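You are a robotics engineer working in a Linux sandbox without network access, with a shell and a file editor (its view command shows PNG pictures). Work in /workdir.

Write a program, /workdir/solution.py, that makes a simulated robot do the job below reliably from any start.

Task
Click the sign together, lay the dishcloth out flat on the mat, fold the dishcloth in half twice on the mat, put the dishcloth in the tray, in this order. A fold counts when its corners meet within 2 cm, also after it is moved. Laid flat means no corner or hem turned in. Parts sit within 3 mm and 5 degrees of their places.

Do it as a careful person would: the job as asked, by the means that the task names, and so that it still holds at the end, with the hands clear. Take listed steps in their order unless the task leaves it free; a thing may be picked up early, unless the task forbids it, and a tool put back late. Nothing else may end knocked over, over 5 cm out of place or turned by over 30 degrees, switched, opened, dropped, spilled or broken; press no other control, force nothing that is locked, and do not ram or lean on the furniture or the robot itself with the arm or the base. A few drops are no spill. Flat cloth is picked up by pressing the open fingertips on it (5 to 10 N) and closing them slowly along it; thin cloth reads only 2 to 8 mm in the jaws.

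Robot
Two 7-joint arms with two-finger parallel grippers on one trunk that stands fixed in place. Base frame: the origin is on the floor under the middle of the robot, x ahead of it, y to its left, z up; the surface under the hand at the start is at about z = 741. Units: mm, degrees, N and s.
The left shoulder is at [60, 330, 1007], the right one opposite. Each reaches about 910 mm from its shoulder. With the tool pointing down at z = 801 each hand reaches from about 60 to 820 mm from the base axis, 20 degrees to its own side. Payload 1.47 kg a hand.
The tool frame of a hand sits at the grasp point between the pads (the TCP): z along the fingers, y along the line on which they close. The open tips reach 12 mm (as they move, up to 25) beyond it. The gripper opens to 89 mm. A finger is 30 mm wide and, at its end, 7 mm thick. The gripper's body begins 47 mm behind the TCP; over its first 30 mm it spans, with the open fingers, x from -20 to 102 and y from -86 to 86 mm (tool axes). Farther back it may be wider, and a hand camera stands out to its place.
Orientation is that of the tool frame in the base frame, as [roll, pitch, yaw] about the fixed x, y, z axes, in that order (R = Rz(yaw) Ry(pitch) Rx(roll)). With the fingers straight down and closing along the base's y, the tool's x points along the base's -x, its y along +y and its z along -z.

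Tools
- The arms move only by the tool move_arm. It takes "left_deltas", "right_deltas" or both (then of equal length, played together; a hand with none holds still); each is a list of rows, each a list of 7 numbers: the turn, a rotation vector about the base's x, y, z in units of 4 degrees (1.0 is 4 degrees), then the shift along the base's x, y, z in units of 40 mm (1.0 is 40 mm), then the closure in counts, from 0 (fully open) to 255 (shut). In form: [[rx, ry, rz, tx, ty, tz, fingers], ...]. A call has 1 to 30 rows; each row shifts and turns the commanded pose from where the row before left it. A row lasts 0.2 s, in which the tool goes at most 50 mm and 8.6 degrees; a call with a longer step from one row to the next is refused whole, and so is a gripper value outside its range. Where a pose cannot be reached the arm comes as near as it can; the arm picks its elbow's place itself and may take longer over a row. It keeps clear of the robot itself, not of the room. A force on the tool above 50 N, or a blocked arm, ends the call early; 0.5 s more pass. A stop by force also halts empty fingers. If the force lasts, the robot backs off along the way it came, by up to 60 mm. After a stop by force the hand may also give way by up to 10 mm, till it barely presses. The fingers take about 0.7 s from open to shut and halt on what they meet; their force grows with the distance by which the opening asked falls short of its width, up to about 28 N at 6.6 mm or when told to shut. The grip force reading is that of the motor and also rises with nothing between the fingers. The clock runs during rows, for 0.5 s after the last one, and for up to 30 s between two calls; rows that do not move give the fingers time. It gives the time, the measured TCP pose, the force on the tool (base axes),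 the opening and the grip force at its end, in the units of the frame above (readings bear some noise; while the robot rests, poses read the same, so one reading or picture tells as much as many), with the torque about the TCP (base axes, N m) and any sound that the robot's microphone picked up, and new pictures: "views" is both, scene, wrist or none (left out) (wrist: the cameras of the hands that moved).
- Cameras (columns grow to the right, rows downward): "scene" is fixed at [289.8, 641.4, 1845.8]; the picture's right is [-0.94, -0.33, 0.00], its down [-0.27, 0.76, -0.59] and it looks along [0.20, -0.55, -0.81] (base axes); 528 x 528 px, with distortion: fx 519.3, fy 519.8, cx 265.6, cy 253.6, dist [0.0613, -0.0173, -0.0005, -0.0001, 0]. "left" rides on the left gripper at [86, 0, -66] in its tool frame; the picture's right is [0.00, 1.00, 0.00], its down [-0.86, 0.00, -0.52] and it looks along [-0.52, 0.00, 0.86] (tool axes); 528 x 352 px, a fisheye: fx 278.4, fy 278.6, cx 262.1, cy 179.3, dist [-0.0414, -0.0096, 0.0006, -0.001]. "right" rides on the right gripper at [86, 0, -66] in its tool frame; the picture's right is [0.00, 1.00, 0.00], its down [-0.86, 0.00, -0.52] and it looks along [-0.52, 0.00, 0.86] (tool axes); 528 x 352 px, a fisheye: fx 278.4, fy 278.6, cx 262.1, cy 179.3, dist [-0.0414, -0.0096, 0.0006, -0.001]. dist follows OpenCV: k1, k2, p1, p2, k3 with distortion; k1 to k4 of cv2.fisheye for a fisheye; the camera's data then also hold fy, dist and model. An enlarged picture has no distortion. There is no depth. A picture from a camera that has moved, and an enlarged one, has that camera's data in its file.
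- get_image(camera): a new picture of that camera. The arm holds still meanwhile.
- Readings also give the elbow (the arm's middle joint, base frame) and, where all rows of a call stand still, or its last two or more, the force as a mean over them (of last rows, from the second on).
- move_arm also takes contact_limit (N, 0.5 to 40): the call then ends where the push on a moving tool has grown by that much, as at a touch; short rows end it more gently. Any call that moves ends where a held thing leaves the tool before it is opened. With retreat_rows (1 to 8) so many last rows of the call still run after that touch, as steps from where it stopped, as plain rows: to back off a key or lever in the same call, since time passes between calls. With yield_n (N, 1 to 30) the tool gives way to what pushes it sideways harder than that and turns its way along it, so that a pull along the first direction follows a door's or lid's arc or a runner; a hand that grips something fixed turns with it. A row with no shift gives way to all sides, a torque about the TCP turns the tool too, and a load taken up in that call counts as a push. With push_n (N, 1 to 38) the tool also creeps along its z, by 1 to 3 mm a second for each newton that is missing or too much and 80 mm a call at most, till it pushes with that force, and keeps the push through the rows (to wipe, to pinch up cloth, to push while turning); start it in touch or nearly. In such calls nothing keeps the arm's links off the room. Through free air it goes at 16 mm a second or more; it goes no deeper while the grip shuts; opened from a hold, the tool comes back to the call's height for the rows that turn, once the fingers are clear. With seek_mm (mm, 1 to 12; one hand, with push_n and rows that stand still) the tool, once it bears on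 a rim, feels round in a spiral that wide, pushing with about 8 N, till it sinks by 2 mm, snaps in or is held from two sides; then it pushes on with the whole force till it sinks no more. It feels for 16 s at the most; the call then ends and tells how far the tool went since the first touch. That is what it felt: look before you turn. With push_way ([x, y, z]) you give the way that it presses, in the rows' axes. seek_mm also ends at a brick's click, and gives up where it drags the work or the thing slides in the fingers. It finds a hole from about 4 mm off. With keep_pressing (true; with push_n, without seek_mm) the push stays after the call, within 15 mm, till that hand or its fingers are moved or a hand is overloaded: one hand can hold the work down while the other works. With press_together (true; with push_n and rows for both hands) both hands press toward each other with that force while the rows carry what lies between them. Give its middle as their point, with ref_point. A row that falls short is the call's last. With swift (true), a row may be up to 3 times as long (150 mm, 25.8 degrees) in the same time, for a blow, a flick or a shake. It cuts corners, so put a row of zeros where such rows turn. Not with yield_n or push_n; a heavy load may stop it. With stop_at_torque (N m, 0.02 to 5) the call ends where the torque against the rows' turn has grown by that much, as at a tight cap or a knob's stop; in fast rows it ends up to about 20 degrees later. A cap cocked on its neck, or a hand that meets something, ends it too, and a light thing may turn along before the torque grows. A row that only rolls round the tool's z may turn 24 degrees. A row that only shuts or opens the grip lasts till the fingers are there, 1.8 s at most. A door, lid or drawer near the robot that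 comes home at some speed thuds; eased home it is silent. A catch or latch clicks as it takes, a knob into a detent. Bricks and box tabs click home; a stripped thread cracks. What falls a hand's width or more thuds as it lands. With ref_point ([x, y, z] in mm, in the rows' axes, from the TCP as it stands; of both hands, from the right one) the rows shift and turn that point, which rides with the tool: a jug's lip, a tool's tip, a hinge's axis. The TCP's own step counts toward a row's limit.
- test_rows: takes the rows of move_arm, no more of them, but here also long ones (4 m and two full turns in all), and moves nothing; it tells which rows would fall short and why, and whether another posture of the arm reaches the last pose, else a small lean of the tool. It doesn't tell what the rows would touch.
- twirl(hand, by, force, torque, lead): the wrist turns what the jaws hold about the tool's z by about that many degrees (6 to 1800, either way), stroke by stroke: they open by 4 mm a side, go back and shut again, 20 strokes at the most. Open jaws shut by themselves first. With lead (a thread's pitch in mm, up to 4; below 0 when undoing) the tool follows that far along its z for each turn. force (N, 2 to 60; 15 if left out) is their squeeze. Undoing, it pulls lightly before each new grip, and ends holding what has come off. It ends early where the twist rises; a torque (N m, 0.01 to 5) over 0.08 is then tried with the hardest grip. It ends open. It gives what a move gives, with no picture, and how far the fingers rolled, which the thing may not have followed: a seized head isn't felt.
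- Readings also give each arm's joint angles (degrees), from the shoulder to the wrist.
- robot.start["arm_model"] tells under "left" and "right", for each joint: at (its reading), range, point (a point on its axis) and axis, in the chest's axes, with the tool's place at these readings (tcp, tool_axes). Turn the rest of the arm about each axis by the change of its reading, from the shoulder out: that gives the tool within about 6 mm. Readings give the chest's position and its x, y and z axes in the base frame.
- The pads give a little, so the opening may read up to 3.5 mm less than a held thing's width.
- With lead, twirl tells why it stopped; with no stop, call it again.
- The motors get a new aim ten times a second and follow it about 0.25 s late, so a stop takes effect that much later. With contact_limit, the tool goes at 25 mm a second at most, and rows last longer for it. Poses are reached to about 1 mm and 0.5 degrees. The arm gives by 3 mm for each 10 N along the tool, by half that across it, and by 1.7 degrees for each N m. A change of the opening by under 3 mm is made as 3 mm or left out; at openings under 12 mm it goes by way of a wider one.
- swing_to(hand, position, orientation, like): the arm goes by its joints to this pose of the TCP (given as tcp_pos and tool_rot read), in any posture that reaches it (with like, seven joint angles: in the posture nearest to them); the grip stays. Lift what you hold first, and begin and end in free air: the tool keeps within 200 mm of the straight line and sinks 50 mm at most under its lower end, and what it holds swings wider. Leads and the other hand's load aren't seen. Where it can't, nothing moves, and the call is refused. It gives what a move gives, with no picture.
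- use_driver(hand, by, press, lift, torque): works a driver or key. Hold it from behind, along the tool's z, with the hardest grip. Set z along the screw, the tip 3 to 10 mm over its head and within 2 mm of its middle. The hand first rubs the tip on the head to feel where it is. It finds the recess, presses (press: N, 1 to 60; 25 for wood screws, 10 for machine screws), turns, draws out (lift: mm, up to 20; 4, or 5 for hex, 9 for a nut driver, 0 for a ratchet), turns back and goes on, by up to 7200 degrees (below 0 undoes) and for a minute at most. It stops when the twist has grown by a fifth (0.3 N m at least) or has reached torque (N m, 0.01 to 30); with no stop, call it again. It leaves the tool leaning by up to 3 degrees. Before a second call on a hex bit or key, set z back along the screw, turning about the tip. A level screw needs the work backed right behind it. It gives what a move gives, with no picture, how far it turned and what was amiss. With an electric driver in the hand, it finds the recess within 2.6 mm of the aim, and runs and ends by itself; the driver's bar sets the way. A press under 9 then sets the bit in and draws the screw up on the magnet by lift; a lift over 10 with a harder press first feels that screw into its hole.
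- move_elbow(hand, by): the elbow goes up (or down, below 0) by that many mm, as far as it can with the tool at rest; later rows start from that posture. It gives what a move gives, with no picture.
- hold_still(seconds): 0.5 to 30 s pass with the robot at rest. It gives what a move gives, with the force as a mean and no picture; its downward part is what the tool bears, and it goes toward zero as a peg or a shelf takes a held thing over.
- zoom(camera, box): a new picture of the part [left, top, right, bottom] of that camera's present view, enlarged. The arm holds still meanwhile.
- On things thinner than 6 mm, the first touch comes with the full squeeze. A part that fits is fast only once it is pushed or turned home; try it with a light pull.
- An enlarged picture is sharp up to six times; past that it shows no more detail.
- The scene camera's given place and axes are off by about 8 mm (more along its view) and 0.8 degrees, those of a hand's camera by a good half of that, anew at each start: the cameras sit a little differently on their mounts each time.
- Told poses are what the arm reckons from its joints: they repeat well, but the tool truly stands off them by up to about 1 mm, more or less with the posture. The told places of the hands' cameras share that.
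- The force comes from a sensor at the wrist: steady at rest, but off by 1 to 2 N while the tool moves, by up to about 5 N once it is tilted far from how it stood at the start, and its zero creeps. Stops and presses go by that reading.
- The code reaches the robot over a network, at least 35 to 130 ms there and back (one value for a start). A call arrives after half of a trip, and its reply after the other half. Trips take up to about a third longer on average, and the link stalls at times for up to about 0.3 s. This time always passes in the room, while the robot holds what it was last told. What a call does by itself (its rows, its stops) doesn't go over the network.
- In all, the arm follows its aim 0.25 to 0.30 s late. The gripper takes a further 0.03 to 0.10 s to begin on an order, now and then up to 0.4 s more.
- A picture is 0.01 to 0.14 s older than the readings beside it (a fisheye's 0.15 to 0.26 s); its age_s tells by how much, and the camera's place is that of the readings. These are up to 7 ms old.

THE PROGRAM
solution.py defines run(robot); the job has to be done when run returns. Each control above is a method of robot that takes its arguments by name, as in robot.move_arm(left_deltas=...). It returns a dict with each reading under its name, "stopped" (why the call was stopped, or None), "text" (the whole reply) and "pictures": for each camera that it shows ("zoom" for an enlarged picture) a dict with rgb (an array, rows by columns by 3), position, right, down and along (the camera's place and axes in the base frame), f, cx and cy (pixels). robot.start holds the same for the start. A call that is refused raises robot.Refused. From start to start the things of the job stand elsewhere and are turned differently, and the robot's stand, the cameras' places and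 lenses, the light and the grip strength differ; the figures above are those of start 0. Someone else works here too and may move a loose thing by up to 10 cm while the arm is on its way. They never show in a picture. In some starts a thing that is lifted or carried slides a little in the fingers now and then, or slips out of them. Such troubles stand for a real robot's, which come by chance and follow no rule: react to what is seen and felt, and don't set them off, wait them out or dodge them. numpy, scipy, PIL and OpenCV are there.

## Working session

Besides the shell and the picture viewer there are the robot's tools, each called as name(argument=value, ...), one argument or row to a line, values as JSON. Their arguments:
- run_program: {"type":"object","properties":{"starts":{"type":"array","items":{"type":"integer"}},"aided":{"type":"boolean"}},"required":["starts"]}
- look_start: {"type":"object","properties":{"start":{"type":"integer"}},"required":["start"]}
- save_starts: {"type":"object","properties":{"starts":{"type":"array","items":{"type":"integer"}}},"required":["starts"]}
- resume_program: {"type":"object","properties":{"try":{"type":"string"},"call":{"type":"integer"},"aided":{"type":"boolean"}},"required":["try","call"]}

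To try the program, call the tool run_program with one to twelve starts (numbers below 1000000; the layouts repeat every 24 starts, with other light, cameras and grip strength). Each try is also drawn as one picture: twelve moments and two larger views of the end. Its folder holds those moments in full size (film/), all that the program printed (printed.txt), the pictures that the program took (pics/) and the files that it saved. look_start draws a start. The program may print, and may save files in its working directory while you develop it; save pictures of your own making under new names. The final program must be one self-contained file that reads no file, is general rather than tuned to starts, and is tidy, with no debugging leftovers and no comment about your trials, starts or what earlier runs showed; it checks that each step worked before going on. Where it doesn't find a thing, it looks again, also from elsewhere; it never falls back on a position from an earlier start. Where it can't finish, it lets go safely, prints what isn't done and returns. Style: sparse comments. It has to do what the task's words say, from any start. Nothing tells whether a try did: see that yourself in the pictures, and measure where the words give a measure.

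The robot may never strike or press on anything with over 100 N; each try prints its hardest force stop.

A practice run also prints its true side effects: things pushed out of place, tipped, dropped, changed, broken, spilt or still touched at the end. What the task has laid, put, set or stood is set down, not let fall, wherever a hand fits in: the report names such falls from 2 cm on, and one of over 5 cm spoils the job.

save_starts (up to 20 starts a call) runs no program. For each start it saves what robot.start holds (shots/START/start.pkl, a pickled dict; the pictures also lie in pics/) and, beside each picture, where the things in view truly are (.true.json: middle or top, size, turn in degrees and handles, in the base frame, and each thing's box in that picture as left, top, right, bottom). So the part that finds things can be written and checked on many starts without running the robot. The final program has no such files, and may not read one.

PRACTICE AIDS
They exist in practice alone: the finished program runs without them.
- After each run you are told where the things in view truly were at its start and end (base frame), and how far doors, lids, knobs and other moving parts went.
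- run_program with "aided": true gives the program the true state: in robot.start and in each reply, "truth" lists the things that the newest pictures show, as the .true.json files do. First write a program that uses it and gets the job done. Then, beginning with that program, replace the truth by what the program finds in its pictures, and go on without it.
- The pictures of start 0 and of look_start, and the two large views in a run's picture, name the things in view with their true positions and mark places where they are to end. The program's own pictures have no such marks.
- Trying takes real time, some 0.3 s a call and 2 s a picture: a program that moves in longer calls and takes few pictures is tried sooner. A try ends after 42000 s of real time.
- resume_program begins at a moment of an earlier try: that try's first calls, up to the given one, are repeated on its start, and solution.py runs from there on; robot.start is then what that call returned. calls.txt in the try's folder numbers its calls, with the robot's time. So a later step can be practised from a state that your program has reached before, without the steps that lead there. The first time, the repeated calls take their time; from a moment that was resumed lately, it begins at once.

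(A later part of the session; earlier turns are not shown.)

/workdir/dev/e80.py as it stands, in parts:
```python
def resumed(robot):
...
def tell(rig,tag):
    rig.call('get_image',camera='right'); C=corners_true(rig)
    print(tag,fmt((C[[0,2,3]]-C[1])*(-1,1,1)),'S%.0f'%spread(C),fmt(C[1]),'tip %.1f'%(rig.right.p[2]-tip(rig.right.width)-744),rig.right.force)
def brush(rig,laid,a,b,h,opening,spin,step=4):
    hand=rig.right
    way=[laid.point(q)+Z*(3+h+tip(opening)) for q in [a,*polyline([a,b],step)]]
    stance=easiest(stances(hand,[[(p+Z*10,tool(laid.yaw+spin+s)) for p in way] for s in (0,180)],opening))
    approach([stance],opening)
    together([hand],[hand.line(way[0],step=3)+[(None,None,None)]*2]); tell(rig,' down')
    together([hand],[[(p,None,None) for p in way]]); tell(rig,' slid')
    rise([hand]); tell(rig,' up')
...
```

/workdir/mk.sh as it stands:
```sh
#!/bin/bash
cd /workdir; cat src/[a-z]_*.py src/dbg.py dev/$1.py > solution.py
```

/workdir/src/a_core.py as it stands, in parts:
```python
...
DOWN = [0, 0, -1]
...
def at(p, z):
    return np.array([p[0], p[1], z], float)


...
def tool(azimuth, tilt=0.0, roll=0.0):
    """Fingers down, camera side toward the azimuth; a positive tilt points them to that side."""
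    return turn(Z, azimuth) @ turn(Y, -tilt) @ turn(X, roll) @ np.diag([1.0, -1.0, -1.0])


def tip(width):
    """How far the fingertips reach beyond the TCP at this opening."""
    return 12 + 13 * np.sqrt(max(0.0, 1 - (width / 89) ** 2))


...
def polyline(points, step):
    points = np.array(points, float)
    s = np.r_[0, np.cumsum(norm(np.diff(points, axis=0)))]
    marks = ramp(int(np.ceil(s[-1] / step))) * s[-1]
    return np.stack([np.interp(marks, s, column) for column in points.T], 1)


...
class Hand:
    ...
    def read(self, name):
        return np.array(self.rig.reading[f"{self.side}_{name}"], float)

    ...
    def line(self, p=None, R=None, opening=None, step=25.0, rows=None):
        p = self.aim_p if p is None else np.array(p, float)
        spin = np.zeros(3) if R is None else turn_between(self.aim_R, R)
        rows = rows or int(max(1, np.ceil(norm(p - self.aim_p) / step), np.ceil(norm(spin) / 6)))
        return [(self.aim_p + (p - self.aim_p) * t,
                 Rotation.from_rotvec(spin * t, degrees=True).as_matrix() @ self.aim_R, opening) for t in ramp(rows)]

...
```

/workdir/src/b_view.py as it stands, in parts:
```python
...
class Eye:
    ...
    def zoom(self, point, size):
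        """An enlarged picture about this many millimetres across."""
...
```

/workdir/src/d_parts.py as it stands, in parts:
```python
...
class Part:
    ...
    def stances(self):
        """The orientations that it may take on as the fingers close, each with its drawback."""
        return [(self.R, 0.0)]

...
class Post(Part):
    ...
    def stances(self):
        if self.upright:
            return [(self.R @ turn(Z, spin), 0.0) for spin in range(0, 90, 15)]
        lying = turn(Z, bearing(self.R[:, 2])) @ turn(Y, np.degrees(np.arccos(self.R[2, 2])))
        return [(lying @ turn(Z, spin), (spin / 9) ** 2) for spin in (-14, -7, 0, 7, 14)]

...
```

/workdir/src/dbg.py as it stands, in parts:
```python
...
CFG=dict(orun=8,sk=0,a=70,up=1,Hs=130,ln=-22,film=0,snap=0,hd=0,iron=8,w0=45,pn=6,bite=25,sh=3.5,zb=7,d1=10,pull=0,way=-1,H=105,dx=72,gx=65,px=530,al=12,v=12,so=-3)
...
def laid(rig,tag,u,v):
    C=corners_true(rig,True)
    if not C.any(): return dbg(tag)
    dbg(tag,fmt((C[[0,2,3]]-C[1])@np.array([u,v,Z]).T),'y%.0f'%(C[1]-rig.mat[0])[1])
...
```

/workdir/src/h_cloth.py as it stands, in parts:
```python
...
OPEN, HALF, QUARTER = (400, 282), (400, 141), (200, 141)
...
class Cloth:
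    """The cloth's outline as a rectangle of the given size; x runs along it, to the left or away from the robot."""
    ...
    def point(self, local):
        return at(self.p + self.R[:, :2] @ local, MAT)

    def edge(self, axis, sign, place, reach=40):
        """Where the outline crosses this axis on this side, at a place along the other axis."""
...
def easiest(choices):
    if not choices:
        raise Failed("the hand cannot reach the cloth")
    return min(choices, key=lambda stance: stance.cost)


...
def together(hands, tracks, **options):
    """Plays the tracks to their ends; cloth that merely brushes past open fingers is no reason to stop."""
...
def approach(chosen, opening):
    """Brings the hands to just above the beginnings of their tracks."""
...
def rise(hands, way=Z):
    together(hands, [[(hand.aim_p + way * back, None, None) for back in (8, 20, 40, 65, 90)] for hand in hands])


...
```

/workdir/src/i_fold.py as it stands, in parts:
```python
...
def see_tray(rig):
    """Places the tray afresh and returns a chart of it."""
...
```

```bash
cd /workdir; cat src/j_main.py
```

```text
# ---------------------------------------------------------------- the job

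def persist(rig, step, *arguments):
    """Runs a step, which begins by looking, until it has worked."""
    for attempt in range(3):
        try:
            return step(rig, attempt, *arguments)
        except Failed as why:
            print(f"Trying again: {why}.")
            back_off(rig)
    raise Hopeless("it failed three times")


def first_fold(rig, attempt):
    cloth = lay_out(rig, rig.mat[0] + Y * (0 if attempt else 350))
    rig.left_to_do.pop("laying the cloth out", None)
    with contextlib.suppress(Failed):
        see_tray(rig)
    place, yaw = strip_place(rig)
    dbg('place', fmt(place - rig.mat[0]), round(yaw)); ORDER[:] = [ORDER[i] for i in (1, 2, 3, 0)]  #dbg
    fold_lengthwise(rig, cloth, place, yaw)
    return place


def second_fold(rig, attempt, place):
    strip = see_cloth(rig, place, HALF)
    report(rig, strip, 'strip')  #dbg
    if not strip.is_neat(0.88 - 0.03 * attempt):
        raise Failed("the first fold is not neat")
    return fold_across(rig, strip)


def into_tray(rig, attempt, place):
    see_tray(rig)
    quarter = see_cloth(rig, place, QUARTER)
    report(rig, quarter, 'quarter'); rig.right.eye.zoom(quarter.p, 260)  #dbg
    if not quarter.is_neat(0.88 - 0.03 * attempt):
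        raise Failed("the second fold is not neat")
    smooth(rig, quarter)
    quarter = see_cloth(rig, place, QUARTER)
    report(rig, quarter, 'quarter')  #dbg
    rig.left_to_do.pop("folding the cloth", None)
    put_away(rig, quarter, 25 + 3 * attempt)


def cloth_in_tray(rig):
    laid = Cloth(see_tray(rig), QUARTER)
    report(rig, laid, 'tray'); rig.right.eye.zoom(laid.p, 300)  #dbg
    if laid.match < 0.7:
        raise Hopeless("the cloth does not lie folded in the tray")
    return laid


def check_tray(rig, attempt):
    if not attempt:
        straighten(rig, cloth_in_tray(rig))
    cloth_in_tray(rig)


def withdraw(rig):
    """Sets down whatever is still held and takes the hands away."""
    for hand in rig.hands:
        with contextlib.suppress(Failed):
            if hand.held:
                put_aside(hand)
    for hand in rig.hands * 2:
        with contextlib.suppress(Failed):
            back_off(rig)
            hand.park()


def do_sign(rig):
    build_sign(rig)
    rig.left_to_do.pop("clicking the sign together")


def do_cloth(rig):
    place = persist(rig, first_fold)
    place = persist(rig, second_fold, place)
    persist(rig, into_tray, place)
    persist(rig, check_tray)
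    rig.left_to_do.pop("putting the cloth in the tray")


def run(robot):
    rig = Rig(robot)
    rig.left_to_do = dict.fromkeys(("clicking the sign together", "laying the cloth out", "folding the cloth", "putting the cloth in the tray"))
    try:
        survey(rig)
        do_sign(rig)
        keep(rig); sign_report(rig)  #dbg
        do_cloth(rig)
    except Exception as why:
        print(f"Stopped: {why}.")
    withdraw(rig)
    print(f"Not done: {'; '.join(rig.left_to_do)}." if rig.left_to_do else "Done.")
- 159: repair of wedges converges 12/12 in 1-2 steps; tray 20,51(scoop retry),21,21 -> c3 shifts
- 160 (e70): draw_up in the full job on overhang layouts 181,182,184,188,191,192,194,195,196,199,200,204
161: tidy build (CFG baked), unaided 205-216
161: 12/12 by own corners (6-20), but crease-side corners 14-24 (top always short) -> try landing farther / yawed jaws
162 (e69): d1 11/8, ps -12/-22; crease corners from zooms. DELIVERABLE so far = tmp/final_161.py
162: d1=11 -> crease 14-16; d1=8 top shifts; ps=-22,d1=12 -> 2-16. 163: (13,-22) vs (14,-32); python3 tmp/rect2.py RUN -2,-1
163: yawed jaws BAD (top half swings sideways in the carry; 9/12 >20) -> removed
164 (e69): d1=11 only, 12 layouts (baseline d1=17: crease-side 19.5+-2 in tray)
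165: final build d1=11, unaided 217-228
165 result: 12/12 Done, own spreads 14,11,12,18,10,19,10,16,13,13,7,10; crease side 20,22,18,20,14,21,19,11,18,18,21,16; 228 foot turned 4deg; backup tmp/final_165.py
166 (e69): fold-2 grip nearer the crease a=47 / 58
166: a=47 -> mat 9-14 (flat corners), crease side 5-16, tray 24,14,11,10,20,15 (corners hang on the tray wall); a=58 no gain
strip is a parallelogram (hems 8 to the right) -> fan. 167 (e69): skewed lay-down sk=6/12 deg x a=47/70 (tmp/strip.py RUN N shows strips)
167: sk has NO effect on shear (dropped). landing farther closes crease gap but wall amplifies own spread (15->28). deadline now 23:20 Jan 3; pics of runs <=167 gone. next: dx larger
```

```bash
cd /workdir; echo "198_start72 rel=1,all=1,do=[((60,-15),(62,y),9,0,0) for y in (7,14,21)]" > dev/cfgs.txt; ./mk.sh e80; cat src/i_fold.py; grep -n "def edge" -A25 src/h_cloth.py
```

```text
# ---------------------------------------------------------------- folding

END_BITE = 44


def ease(n):
    return (1 - cos(180 * ramp(n))) / 2


def strip_place(rig):
    """Place and direction for the first fold: in easy reach, pointing at the tray, and so far from it that a hand gets at its end."""
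    first = rig.mat[0] + X * np.clip(530 - rig.mat[0][0], -30, 30)
    yaw = np.clip(bearing(first - X * 22 - tray_goal(rig.tray, first)), 78, 102)
    places = first + np.outer(range(-10, 91, 5), Y)
    shapes = rig.right.shape(places - heading(yaw) * 188 + Z * tip(52), np.tile(tool(yaw - 90), (len(places), 1, 1)), 52)
    return places[np.minimum(rig.clearance(shapes, floor=False), 12).argmax()], yaw


def tray_goal(tray, p):
    """The point on the tray's long axis, near its middle, that is best reached from p."""
    return tray.centre + tray.R[:, 0] * np.clip((p - tray.centre) @ tray.R[:, 0], -65, 65)


def fold_track(p, R, middle, goal, way, twist, hang=151):
    """Lifts the cloth till it hangs and lays it down, dragging the hem at first so that it trails."""
    lay = polyline([(-hang - 30, hang), (-hang - 15, hang - 20), (60 - hang, hang - 50), (-3, 11), (-2, 10)], 16)
    top = goal - way * (hang + 30)
    centres = ([(middle + Z * hang * t, 0) for t in (0, *ramp(12))]
               + [(middle + (top - middle) * t + Z * hang, t) for t in (*ease(14), 1, 1, 1)]
               + [(goal + way * d + Z * z, 1) for d, z in (*lay, (0, 7))])
    return [(centre + turn(Z, twist * t) @ (p - middle), turn(Z, twist * t) @ R) for centre, t in centres]


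def bear_on(hands, push):
    """Presses the open fingertips down and rolls each tool till both its fingers bear alike."""
    idle = [(hand.force, hand.torque) for hand in hands]
    tools = [hand.aim_R for hand in hands]
    for rows in (8, 5, 5, 5, 5):
        together(hands, [[(None, R, None)] * rows for R in tools], push_n=push, push_way=DOWN)
        axes, levers = [np.cross(R[:, 1], Z) for R in tools], []
        for hand, (force, torque), axis in zip(hands, idle, axes):
            load = hand.force - force
            levers.append((1000 * (hand.torque - torque) @ axis - tip(hand.opening) * load @ hand.R[:, 1]) / max(load[2], 3))
        dbg2('level', np.round(levers))  #dbg
        if np.abs(levers).max() < 4:
            break
        tools = [turn(axis, np.clip(lever, -35, 35) * push / 260) @ R for axis, lever, R in zip(axes, levers, tools)]


def pinch(hands, opening):
    together(hands, [[(None, None, None)] * 3] * len(hands))
    bear_on(hands, 8)
    closing = [(None, None, opening * (1 - t)) for t in ramp(10)] + [(None, None, 0)] * 2
    together(hands, [closing] * len(hands), push_n=8, push_way=DOWN)
    dbg2('pinch', [float(hand.width) for hand in hands])  #dbg
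    if min(hand.width for hand in hands) < 1.2:
        together(hands, [[(hand.aim_p + Z * 6, None, w) for w in (20, 40, 50, 50)] for hand in hands])
        rise(hands)
        raise Failed("the cloth was not pinched")


def fold_lengthwise(rig, cloth, place, yaw):
    """Pinches both ends of the middle line, lifts the cloth till it hangs double and lays it down toward the robot."""
    ends = (cloth.corners[1] + cloth.corners[2]) / 2, (cloth.corners[0] + cloth.corners[3]) / 2
    middle, along = (ends[0] + ends[1]) / 2, unit(ends[0] - ends[1])
    way, choices = heading(yaw + 90), []
    for hand, end in zip(rig.hands, ends):
        p = end - along * hand.sign * 22 + Z * tip(50)
        tracks = [fold_track(p, tool(bearing(along) + spin), middle, place + way * 70, way, yaw - bearing(along)) for spin in (0, 180)]
        choices.append(stances(hand, tracks, 50, marks=12))
    pair = best_pair(*choices)
    hands = approach(pair, 50)
    pinch(hands, 50)
    together(hands, [[(p, R, None) for p, R in stance.track[1:]] for stance in pair])
    dbg2('held', [float(h.width) for h in hands])  #dbg
    together(hands, [[(hand.aim_p + way * w / 2, None, w) for w in (10, 20, 30, 40, 50, 50)] for hand in hands])
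    rise(hands)


def scoop(stance, outward, bite, thickness):
    """Takes all layers at an edge: one finger holds them down while the other, bearing on the mat, sweeps them up."""
    hand, opening, R, axis = stance.hand, bite + 8, stance.track[0][1], np.cross(outward, Z)
    roll, push = np.degrees(thickness / (opening + 7)), 11
    approach([stance], opening)
    hand.play(hand.line(R=turn(axis, -roll) @ R) + [(None, None, None)] * 3)
    force, torque = hand.force, hand.torque
    for _ in range(5):
        together([hand], [[(None, turn(axis, -roll) @ R, None)] * 6], push_n=push)
        load = hand.force - force
        miss = 0.08 * (opening + 7) - (1000 * (hand.torque - torque) @ axis - tip(opening) * load @ outward) / max(load[2], 3)
        dbg2('miss %.1f roll %.2f' % (miss, roll), hand.p, load)  #dbg
        if abs(miss) < 4:
            break
        roll += np.clip(miss, -20, 20) * push / 220
    start = hand.aim_p
    sweep = [(start - outward * opening / 2 * t, turn(axis, -roll - 2.2 * t) @ R, opening * (1 - t)) for t in ramp(10)]
    together([hand], [sweep + [(None, None, 0)] * 6], push_n=push)
    low = hand.aim_p
    w = float(hand.width)  #dbg
    together([hand], [hand.line(low + Z * 30 - outward * 3, R, step=8) + [(None, None, None)] * 2])
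    dbg('scoop', w, float(hand.width))  #dbg
    if not 2.65 < hand.width < 20:
        together([hand], [hand.line(low + Z * 10, step=8) + [(low + Z * 10 + outward * w / 2, None, w) for w in range(14, 85, 14)]])
        rise([hand])
        raise Failed("not all layers of the cloth were taken")


def flip_track(p, R, along, goal, pull):
    """Draws the scooped end back and carries it over; there one finger stays put while the end unrolls, then brushes over it."""
    lifted = p + along * (END_BITE / 2 + 7) + Z * 30
    begin = lifted - along * (pull + min(21, 3 * pull))
    end = goal - along * (END_BITE + CFG['d1']) + Z * (16 + tip(0))
    drag = [lifted + (begin - lifted) * t for t in ease(8)]
    arc = [begin + (end - begin) * s + Z * 120 * sin(180 * t) for s, t in zip(ease(28), ramp(28))]
    release = [end + along * w / 2 for w in (12, 20, 30, 40, 50, 60, 70, 70)]
    brush = [end + along * (35 + d) - Z * z for d, z in polyline([(0, 0), (10, 9), (42, 9), (54, 0)], 9)]
    return [(q, R) for q in (p, *drag, *arc, *release, *brush)]


def far_end(hand, place):
    """The strip's left end, which the camera of the lifting hand sees near the given place."""
    stub = Cloth(bare_chart(hand.rig, [hand.eye.wide()], place[1] - 110), (110, 141))
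    dbg('far', hand.side, round(float(stub.match), 2), stub.yaw, fmt(stub.end(1) - place))  #dbg
    return stub.end(1) if stub.match > 0.6 and norm(stub.end(1) - place) < 30 else place


def fold_across(rig, strip):
    """Scoops up the right end, draws the strip onto the mat and turns that end over onto the other; returns where the cloth then lies."""
    along, across, end = strip.R[:, 0], strip.R[:, 1], strip.end(1)
    p = strip.end(-1) + along * (END_BITE / 2 - 4) + Z * (tip(END_BITE + 8) + 2)
    for pull in np.clip((end - rig.mat[0]) @ along - 193, 0, 70) * np.array([1, 0.85, 0.7, 0.4, 0]):
        tracks = [flip_track(p, tool(bearing(along) + spin), along, end - along * pull, pull) for spin in (90, -90)]
        choices = [stance for hand in rig.hands for stance in stances(hand, tracks, END_BITE + 8, marks=16)]
        if choices:
            break
    stance = easiest(choices)
    hand, end = stance.hand, end - along * pull
    scoop(stance, -along, END_BITE, 2.2)
    overrun = np.interp(hand.width, (4.3, 5, 6.2, 8, 9), (9, 4, 0, 0, 8))  # a thin pleat or a bunched end unrolls farther
    together([hand], [[(p, R, None) for p, R in stance.track[1:23]]])
    QUIETLY(laid, rig, 'top %.0f' % pull, np.cross(Z, along), along)  #dbg
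    shift = along * ((far_end(hand, end) - end) @ along - overrun) + across * (0.14 * pull - 5)
    openings = [None] * 14 + [12, 20, 30, 40, 50, 60] + [70] * 20
    rows = [(p + shift * min(1, i / 8), R, w) for i, ((p, R), w) in enumerate(zip(stance.track[23:], openings))]
    for phase in (rows[:14], rows[14:22], rows[22:]):
        together([hand], [phase])
        QUIETLY(laid, rig, {id(rows[0]): 'down', id(rows[14]): 'open'}.get(id(phase[0]), 'brushed'), np.cross(Z, along), along)  #dbg
    rise([hand])
    return end + shift - along * 100


def spine(quarter):
    """The middle of the second crease, in the cloth's frame."""
    return np.array([quarter.edge(0, -1, -3, 25), -3])


def pat(rig, quarter, local, push):
    """Presses the shut fingertips on a place of the folded cloth, which flattens its bends there."""
    p = quarter.point(local) + Z * (tip(0) + 22)
    tracks = [[(p - Z * down, tool(quarter.yaw + spin)) for down in (0, 18)] for spin in (90, -90)]
    hands = approach([easiest([stance for hand in rig.hands for stance in stances(hand, tracks, 0, marks=2)])], 0)
    together(hands, [hands[0].line(p - Z * 12, step=3)])
    together(hands, [[(None, None, None)] * 12], push_n=push, push_way=DOWN)
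    rise(hands)


def smooth(rig, quarter):
    """Flattens the corners, which the grip has left bent, and the spine, where the next grip goes."""
    pat(rig, quarter, quarter.corner((1, -1)) + (-14, 14), 6)
    pat(rig, quarter, spine(quarter) + (7, 0), 8)


# ---------------------------------------------------------------- putting the cloth away

def see_tray(rig):
    """Places the tray afresh and returns a chart of it."""
    rig.left.park()
    tray = rig.tray
    views = [view for d in (-70, 70) for view in look_down(rig.right, at(tray.centre, TABLE) + tray.R[:, 0] * d)]
    views = views or look_down(rig.right, at(tray.centre, TABLE) + (-60, 90, 0))
    if not views:
        raise Failed("no camera can be brought over the tray")
    find_tray(rig, Chart(views))
    return Chart(views, rig.tray.centre - (210, 130, 0), rig.tray.centre + (210, 130, 0))


def ways_over(tray, p, outward):
    """Tracks that draw the cloth by its spine over the tray's rim and lay it on the floor behind.

    On the way the fingers point ahead, which leaves the top layer slack, so that the rim does not shift it.
    """
    across = tray.R[:, 1]
    goal = tray_goal(tray, p)
    ahead, length = unit(at(goal - p, 0)), norm(at(goal - p, 0))
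    rim = length - 137 / abs(ahead @ across)
    way = polyline([(0, 30), (max(5, rim - 130), 35), (max(10, rim - 50), 105), (rim + 130, 105), (length + 75, 40), (length + 72, 24)], 12)
    for spin, lean in itertools.product((90, -90), (36, 28, 20, 12)):
        R, axis, twist = tool(bearing(outward) + spin), np.cross(Z, ahead), wrap(bearing(ahead) - bearing(outward))
        track = []
        leans = np.r_[-22 * np.minimum(1, np.arange(1, len(way) - 1) / 7), (lean + 22) * ramp(14) - 22]
        for i, ((s, z), leaning) in enumerate(zip([*way, *way[-1:].repeat(12, 0)], leans)):
            now = turn(axis, leaning) @ turn(Z, twist * min(1, (i + 1) / 10)) @ R
            track.append((at(p, MAT) + ahead * s + Z * z - now[:, 2] * tip(0), now))
        parted = track[-1][0] + turn(axis, lean) @ -ahead * 14
        leaving = [(parted + ahead * 35 * t + Z * 60 * t * t, now) for t in ramp(8)]
        yield [(p, R), *track, *leaving], (45 - lean) / 3


def put_away(rig, quarter, bite):
    """Scoops up the spine, which lies toward the tray, and draws the cloth in."""
    hand, outward = rig.right, -quarter.R[:, 0]
    p = quarter.point(spine(quarter)) - outward * (bite / 2 - 4) + Z * (tip(bite + 8) + 2)
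    tracks, drawbacks = zip(*ways_over(rig.tray, p - outward * (bite / 2 + 7) + Z * 30, outward))
    stance = easiest(stances(hand, [[(p, track[0][1]), *track] for track in tracks], 34, np.array(drawbacks), 24))
    dbg2('way', stance.cost.round(1), stance.track[-1][1][:, 2], 'heading %.0f' % bearing(stance.track[-9][0] - p))  #dbg
    scoop(stance, outward, bite, 3.4)
    rows = [(p, R, None) for p, R in stance.track[2:]]
    laid(rig, 's', np.cross(outward, Z), -outward)  #dbg
    together([hand], [rows[:-8]])
    QUIETLY(laid, rig, 'c', np.cross(outward, Z), -outward)  #dbg
    up = hand.aim_R[:, 1] * np.sign(hand.aim_R[2, 1])
    together([hand], [[(hand.aim_p + up * (w - 6) / 2, None, w) for w in (14, 22, 34, 34)] + rows[-8:]])
    rise([hand])
    hand.move(at(rig.tray.centre, 960), tool(bearing(hand.aim_R[:, 0])))


def straighten(rig, laid):
    """Strokes the top sheet toward the open end, which pulls out any twist that it got on the way."""
    hand, opening = rig.right, 70
    way = [laid.point((60 + d, -12)) + Z * (12 + tip(opening)) for d in range(9)]
    stance = easiest(stances(hand, [[(p, tool(laid.yaw + spin)) for p in way] for spin in (0, 180)], opening))
    approach([stance], opening)
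    together([hand], [[(None, None, None)] * 3])
    bear_on([hand], 3)
    together([hand], [[(at(p, hand.aim_p[2]), None, None) for p in way]], push_n=3, push_way=DOWN)
    rise([hand])
39:    def edge(self, axis, sign, place, reach=40):
40-        """Where the outline crosses this axis on this side, at a place along the other axis."""
41-        across, along = self.rim[:, axis], self.rim[:, 1 - axis]
42-        near = ((np.abs(across - sign * self.size[axis] / 2) < 25) & (np.abs(along - place) < reach)
43-                & (np.abs(along) < self.size[1 - axis] / 2 - 14))
44-        if near.sum() < 8:
45-            return sign * self.size[axis] / 2
46-        return least_squares(lambda v: v[0] + v[1] * (along[near] - place) - across[near],
47-                             (np.median(across[near]), 0), loss="soft_l1").x[0]
48-
49-    def end(self, sign):
50-        """The middle of one end of the folded cloth, reckoned from the crease."""
51-        across = self.edge(1, 1, sign * (self.size[0] / 2 - 35)) - CFG['a']
52-        return self.point((self.edge(0, sign, across, 25), across))
53-
54-    def corner(self, signs):
55-        return np.array([self.edge(axis, signs[axis], signs[1 - axis] * self.size[1 - axis] / 2, 90) for axis in (0, 1)])
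56-
57-    def trace_corners(self, yaw):
58-        """Takes the outline's own tips for those corners that a rectangle at about this angle misses."""
59-        tips = self.spots[(self.spots @ turn(Z, yaw)[:, :2] @ CORNERS.T).argmax(0)]
60-        self.corners = np.where(norm(self.corners - tips)[:, None] < 16, self.corners, tips)
61-
62-    def twist(self, i, yaw):
63-        """How far a corner points away from where it would in a flat cloth at this angle; nothing if that is little."""
64-        around = self.spots[norm(self.spots - self.corners[i]) < 90]
```

resume_program(
  try="198_start72",
  call=175,
  aided=true,
)

```text
start 72: the program ran to its end; ended at 409 s after 65 calls; force stops 0; side effects: none; picture: runs/203_start72/film.png
truly, at the start (base frame, mm): card frame middle [678.0, -317.0, 769.0], turned -164.0 degrees; offer card middle [693.0, 149.0, 778.0], turned -87.0 degrees; header clip middle [689.0, 272.0, 755.0], turned 82.0 degrees; sign post middle [685.0, -209.0, 749.0], turned 176.0 degrees; sign post middle [670.0, -111.0, 749.0], turned 98.0 degrees; dishcloth middle [458.0, 253.0, 739.0], its own corners [[316.0, 462.0, 741.0], [273.0, 199.0, 674.0], [592.0, 52.0, 742.0], [691.0, 315.0, 741.0]], 100% lying open; mat top [490.0, -100.0, 741.0], turned -90.0 degrees; show tray top [545.0, -543.0, 744.0], turned -80.0 degrees
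truly, at the end (base frame, mm): card frame middle [678.0, -317.0, 769.0], turned -164.0 degrees; offer card middle [693.0, 149.0, 778.0], turned -87.0 degrees; header clip middle [689.0, 272.0, 755.0], turned 82.0 degrees; sign post middle [685.0, -209.0, 749.0], turned 176.0 degrees; sign post middle [670.0, -111.0, 749.0], turned 98.0 degrees; dishcloth middle [560.0, -538.0, 751.0], its own corners [[620.0, -440.0, 746.0], [600.0, -434.0, 752.0], [604.0, -427.0, 751.0], [593.0, -432.0, 746.0]], 27% lying open; mat top [490.0, -100.0, 741.0], turned -90.0 degrees; show tray top [545.0, -543.0, 744.0], turned -80.0 degrees; tray middle [545.0, -543.0, 771.0], turned -80.0 degrees
((60, -15), (62, 7), 9, 0, 0) [[11,-5,-5],[4,-7,1],[-16,-13,-5]] S28 [604,-427,751] tip 272.8 [ 0.  -0.2 -0.4]
 edges 75 -75
 down [[11,-5,-5],[4,-7,1],[-16,-13,-5]] S28 [604,-427,751] tip 9.0 [ 0.3  0.1 -0.2]
 slid [[11,-5,-5],[4,-7,1],[-16,-13,-5]] S28 [604,-427,751] tip 8.9 [ 0.3 -0.3 -0.2]
 up [[11,-5,-5],[4,-7,1],[-16,-13,-5]] S28 [604,-427,751] tip 98.8 [-0.1  0.1  0. ]
((60, -15), (62, 14), 9, 0, 0) [[11,-5,-5],[4,-7,1],[-16,-13,-5]] S28 [604,-427,751] tip 273.5 [ 0.  -0.3 -0.3]
 edges 75 -75
 down [[11,-5,-5],[4,-7,1],[-16,-13,-5]] S28 [604,-427,751] tip 8.8 [ 0.5  0.1 -0.1]
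 slid [[11,-5,-5],[4,-7,1],[-16,-13,-5]] S28 [604,-427,751] tip 9.0 [ 0.2 -0.1 -0.2]
 up [[11,-5,-5],[4,-7,1],[-16,-13,-5]] S28 [604,-427,751] tip 99.5 [ 0.3  0.1 -0.6]
((60, -15), (62, 21), 9, 0, 0) [[11,-5,-5],[4,-7,1],[-16,-13,-5]] S28 [604,-427,751] tip 273.3 [-0.3  0.  -0.3]
 edges 75 -75
 down [[11,-5,-5],[4,-7,1],[-16,-13,-5]] S28 [604,-427,751] tip 8.8 [ 0.3 -0.1 -0.1]
 slid [[11,-5,-5],[4,-7,1],[-16,-13,-4]] S28 [604,-427,751] tip 9.3 [ 0.2  0.2 -0.2]
 up [[11,-5,-5],[4,-7,1],[-16,-13,-5]] S28 [604,-427,751] tip 98.9 [ 0.   0.  -0.3]
```

```bash
cd /workdir; ls runs/203_start72/pics | grep -v json | tail -12; f=$(ls runs/203_start72/pics/*zoom*.png | tail -1); cp $f tmp/a.png
```

```text
250_right.png
252_right.png
256_right.png
259_right.png
260_zoom.png
261_right.png
267_right.png
269_right.png
271_right.png
275_right.png
279_right.png
280_zoom.png
```

View /workdir/tmp/a.png

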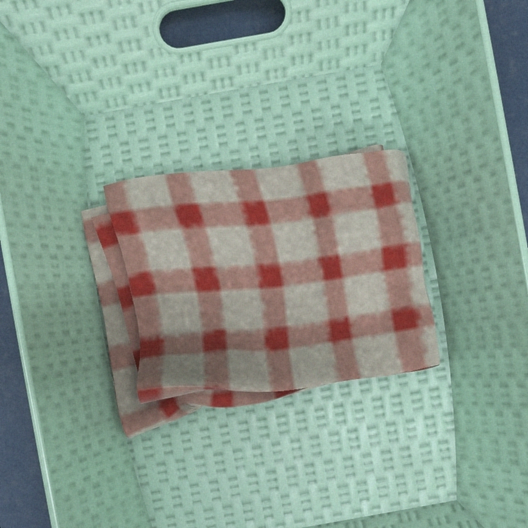

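```bash
cd /workdir; python3 - <<'E'
s=open('dev/e80.py').read()
s=s[:s.index('def brush')]+'''
def draw(rig,laid,x,inside,d,push,spin=0):
    hand=rig.right
    a=np.array([x,laid.edge(1,-1,x,30)+inside-7]); b=a+d
    way=[laid.point(q)+Z*(3+5+tip(0)) for q in [a,*polyline([a,b],2)]]
    stance=easiest(stances(hand,[[(p+Z*6,tool(laid.yaw+spin+s)) for p in way] for s in (0,180)],0))
    approach([stance],0)
    together([hand],[hand.line(way[0],step=3)+[(None,None,None)]*2])
    together([hand],[[(None,None,None)]*10],push_n=push,push_way=DOWN); tell(rig,' down')
    n=len(way)//2
    for part in (way[:n+1],way[n:]):
        together([hand],[[(at(p,hand.aim_p[2]),None,None) for p in part]],push_n=push,push_way=DOWN); tell(rig,' slid')
    rise([hand]); tell(rig,' up')
def run(robot):
    rig=resumed(robot)
    for k,args in enumerate(CFG['do']):
        cloth=Cloth(see_tray(rig),QUARTER); rig.right.eye.zoom(cloth.p,300); tell(rig,str(args))
        w=cloth.edge(1,1,75,30)-cloth.edge(1,-1,75,30); print(' width %.0f'%w)
        if w<146: return
        draw(rig,cloth,*args)
    cloth=Cloth(see_tray(rig),QUARTER); rig.right.eye.zoom(cloth.p,300)
    w=cloth.edge(1,1,75,30)-cloth.edge(1,-1,75,30); print(' width %.0f'%w)
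'''
open('dev/e81.py','w').write(s)
E
echo "198_start72 do=[(55,6,(16,6),2)]*2" > dev/cfgs.txt; ./mk.sh e81
```

```text
(no output)
```

resume_program(
  try="198_start72",
  call=175,
  aided=true,
)

```text
start 72: the program crashed; ended at 363 s after 33 calls; force stops 0; side effects: none; picture: runs/204_start72/film.png
truly, at the start (base frame, mm): card frame middle [678.0, -317.0, 769.0], turned -164.0 degrees; offer card middle [693.0, 149.0, 778.0], turned -87.0 degrees; header clip middle [689.0, 272.0, 755.0], turned 82.0 degrees; sign post middle [685.0, -209.0, 749.0], turned 176.0 degrees; sign post middle [670.0, -111.0, 749.0], turned 98.0 degrees; dishcloth middle [458.0, 253.0, 739.0], its own corners [[316.0, 462.0, 741.0], [273.0, 199.0, 674.0], [592.0, 52.0, 742.0], [691.0, 315.0, 741.0]], 100% lying open; mat top [490.0, -100.0, 741.0], turned -90.0 degrees; show tray top [545.0, -543.0, 744.0], turned -80.0 degrees
truly, at the end (base frame, mm): card frame middle [678.0, -317.0, 769.0], turned -164.0 degrees; offer card middle [693.0, 149.0, 778.0], turned -87.0 degrees; header clip middle [689.0, 272.0, 755.0], turned 82.0 degrees; sign post middle [685.0, -209.0, 749.0], turned 176.0 degrees; sign post middle [670.0, -111.0, 749.0], turned 98.0 degrees; dishcloth middle [559.0, -532.0, 751.0], its own corners [[610.0, -427.0, 751.0], [591.0, -427.0, 759.0], [595.0, -423.0, 761.0], [583.0, -427.0, 756.0]], 27% lying open; mat top [490.0, -100.0, 741.0], turned -90.0 degrees; show tray top [545.0, -543.0, 744.0], turned -80.0 degrees; tray middle [545.0, -543.0, 771.0], turned -80.0 degrees
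(55, 6, (16, 6), 2) [[11,-5,-5],[4,-7,1],[-16,-13,-5]] S28 [604,-427,751] tip 273.4 [ 0.1 -0.1 -0.4]
 width 149
 down [[11,-4,-5],[4,-6,1],[-16,-12,-6]] S28 [604,-428,751] tip 1.8 [ 0.7 -0.3  2.2]
 slid [[12,-5,-4],[5,-6,0],[-13,-9,-10]] S26 [600,-425,755] tip 1.8 [ 0.4 -0.6  2.3]
 slid [[11,-4,-5],[4,-5,-1],[-15,-4,-9]] S26 [595,-423,760] tip 1.7 [ 0.5 -0.7  2.1]
 up [[12,-4,-5],[4,-4,-2],[-15,-4,-10]] S27 [595,-423,761] tip 90.4 [ 0.2  0.  -0.2]
(55, 6, (16, 6), 2) [[12,-4,-5],[4,-4,-2],[-15,-4,-10]] S27 [595,-423,761] tip 273.5 [ 0.  -0.1 -0.1]
 width 151
Traceback (most recent call last):
  File "solution.py", line 2866, in run
    draw(rig,cloth,*args)
    ~~~~^^^^^^^^^^^^^^^^^
  File "solution.py", line 2852, in draw
    stance=easiest(stances(hand,[[(p+Z*6,tool(laid.yaw+spin+s)) for p in way] for s in (0,180)],0))
  File "solution.py", line 2169, in easiest
    raise Failed("the hand cannot reach the cloth")
<run_path>.Failed: the hand cannot reach the cloth
```

```bash
cd /workdir; cat dev/e77.py; for r in 169 170 171 172 173 174 175; do for d in runs/${r}_*; do echo "== $d"; tail -14 $d/printed.txt | cut -c1-170; done; done 2>/dev/null | head -150
```

```text
def run(robot):
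    global QUIET; QUIET=False
    name,line=open('/workdir/dev/cfgs.txt').read().strip().split(' ',1); CFG.update(eval('dict(%s)'%line))
    n=int(name.split('start')[1])
    if 'arm_model' not in robot.start:
        robot.start['arm_model']=pickle.load(open('/workdir/shots/%d/start.pkl'%(n%24),'rb'))['arm_model']
    for s in ('left','right'): robot.start.setdefault('pictures',{}).update(robot.get_image(camera=s)['pictures'])
    robot.start.update({k:v for k,v in robot.hold_still(seconds=.5).items() if k!='pictures'})
    rig=restore(robot,'/workdir/runs/%s/state.pkl'%name); ORDER[:]=[3,2,1,0]
    for k in range(CFG.get('n',2)+1):
        cloth=Cloth(see_tray(rig),QUARTER); report(rig,cloth,'tray'); rig.right.eye.zoom(cloth.p,300)
        C=corners_true(rig); over=-(C[3]-C[1])@cloth.R[:,1]; dbg('over %.0f seen %.0f'%(over,overhang(cloth)),fmt(C[1]))
        if over<6 or k==CFG.get('n',2): break
        straighten(rig,cloth)
== runs/169_start77
#8 tray m0.92 a1.01 yaw 102 [[-2,-5,-4],[4,0,2],[-17,-19,-1]] SPREAD 29
#9 over 17 seen 12 [544,-377,749]
#15 pressed [[-3,-5,-5],[3,0,2],[-18,-18,-5]] y-329
#17 slid [[-3,-4,-7],[3,-1,1],[-20,-15,-15]] y-327
#26 tray m0.92 a0.98 yaw 112 [[-3,-4,-7],[2,0,1],[-4,-7,-3]] SPREAD 10
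#27 over 4 seen 2 [524,-375,760]
== runs/170_start77
#8 tray m0.92 a1.01 yaw 102 [[-2,-5,-4],[4,0,2],[-17,-19,-1]] SPREAD 29
#9 over 17 seen 12 [544,-377,749]
#16 pressed [[-2,-5,-4],[3,-1,2],[-18,-20,-2]] y-329
#18 slid [[-2,-5,-5],[3,0,1],[-18,-20,-3]] y-329
#27 tray m0.92 a1.01 yaw 102 [[-2,-5,-5],[4,0,1],[-17,-19,-2]] SPREAD 29
#28 over 17 seen 11 [544,-377,750]
== runs/171_start76
#5 tray m0.96 a1.05 yaw 84 [[0,-3,-2],[0,-3,2],[-21,-23,2]] SPREAD 31
#6 over 21 seen 14 [486,-481,747]
#15 pressed [[0,-4,-2],[-1,-3,3],[-22,-24,2]] y-333
#17 slid [[-1,-3,-7],[-1,-2,0],[-22,-16,-13]] y-325
#23 tray m0.96 a1.01 yaw 90 [[-1,-3,-5],[-1,-2,1],[-11,-9,-6]] SPREAD 15
#24 over 11 seen 9 [469,-472,761]
#31 pressed [[1,-1,-3],[0,-2,0],[-10,-9,-3]] y-327
#33 slid [[0,-1,-3],[-1,-2,0],[-11,-8,-4]] y-321
#39 tray m0.95 a1.00 yaw 94 [[1,-1,-3],[0,-1,2],[-11,-8,-5]] SPREAD 14
#40 over 11 seen 7 [460,-468,761]
== runs/172_start77
#8 tray m0.92 a1.01 yaw 102 [[-2,-5,-4],[4,0,2],[-17,-19,-1]] SPREAD 29
#9 over 17 seen 12 [544,-377,749]
#15 pressed [[547,-382,745],[543,-377,750],[540,-379,751],[564,-392,746]] [517,-431,769] -172 [0,1,1]
#18 slid [[529,-378,752],[525,-375,759],[523,-377,760],[548,-385,745]] [504,-428,768] -168 [0,0,3]
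#21 up [[529,-378,752],[525,-375,759],[522,-377,760],[547,-386,746]] [503,-428,769] -168 [0,0,0]
#24 up [[529,-378,752],[525,-375,759],[522,-377,760],[547,-386,747]] [503,-428,772] -168 [0,0,0]
#27 up [[529,-378,752],[525,-375,759],[522,-377,760],[547,-386,747]] [503,-428,776] -168 [0,1,0]
#30 risen [[529,-378,753],[525,-375,759],[523,-376,760],[531,-380,757]] [503,-428,865] -168 [0,0,0]
#39 tray m0.92 a0.98 yaw 110 [[-3,-4,-6],[2,0,1],[-4,-7,-2]] SPREAD 9
#40 over 4 seen 3 [525,-375,759]
== runs/173_start77
#8 tray m0.92 a1.01 yaw 102 [[-2,-5,-4],[4,0,2],[-17,-19,-1]] SPREAD 29
#9 over 17 seen 12 [544,-377,749]
#28 tray m0.91 a0.97 yaw 105 [[-3,-4,-7],[2,0,1],[-4,-6,-2]] SPREAD 10
#29 over 4 seen 1 [541,-373,759]
== runs/174_start77
#8 tray m0.92 a1.01 yaw 102 [[-2,-5,-4],[4,0,2],[-17,-19,-1]] SPREAD 29
#9 over 17 seen 11 [544,-377,749]
#29 tray m0.93 a1.02 yaw 108 [[-3,-4,-7],[2,0,1],[-18,-19,-6]] SPREAD 28
#30 over 18 seen 14 [538,-376,754]
== runs/175_start82
#8 tray m0.88 a0.95 yaw 95 [[-3,-9,-4],[-4,1,2],[-16,-8,4]] SPREAD 19
#9 over 16 seen 6 [565,-366,749]
#28 tray m0.88 a0.94 yaw 100 [[-3,-7,-11],[-4,0,2],[-17,-5,-5]] SPREAD 19
#29 over 17 seen -0 [549,-362,758]
#47 tray m0.88 a0.93 yaw 106 [[-2,-7,-10],[-4,-1,3],[-13,-4,1]] SPREAD 16
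#48 over 13 seen -5 [533,-358,764]
```

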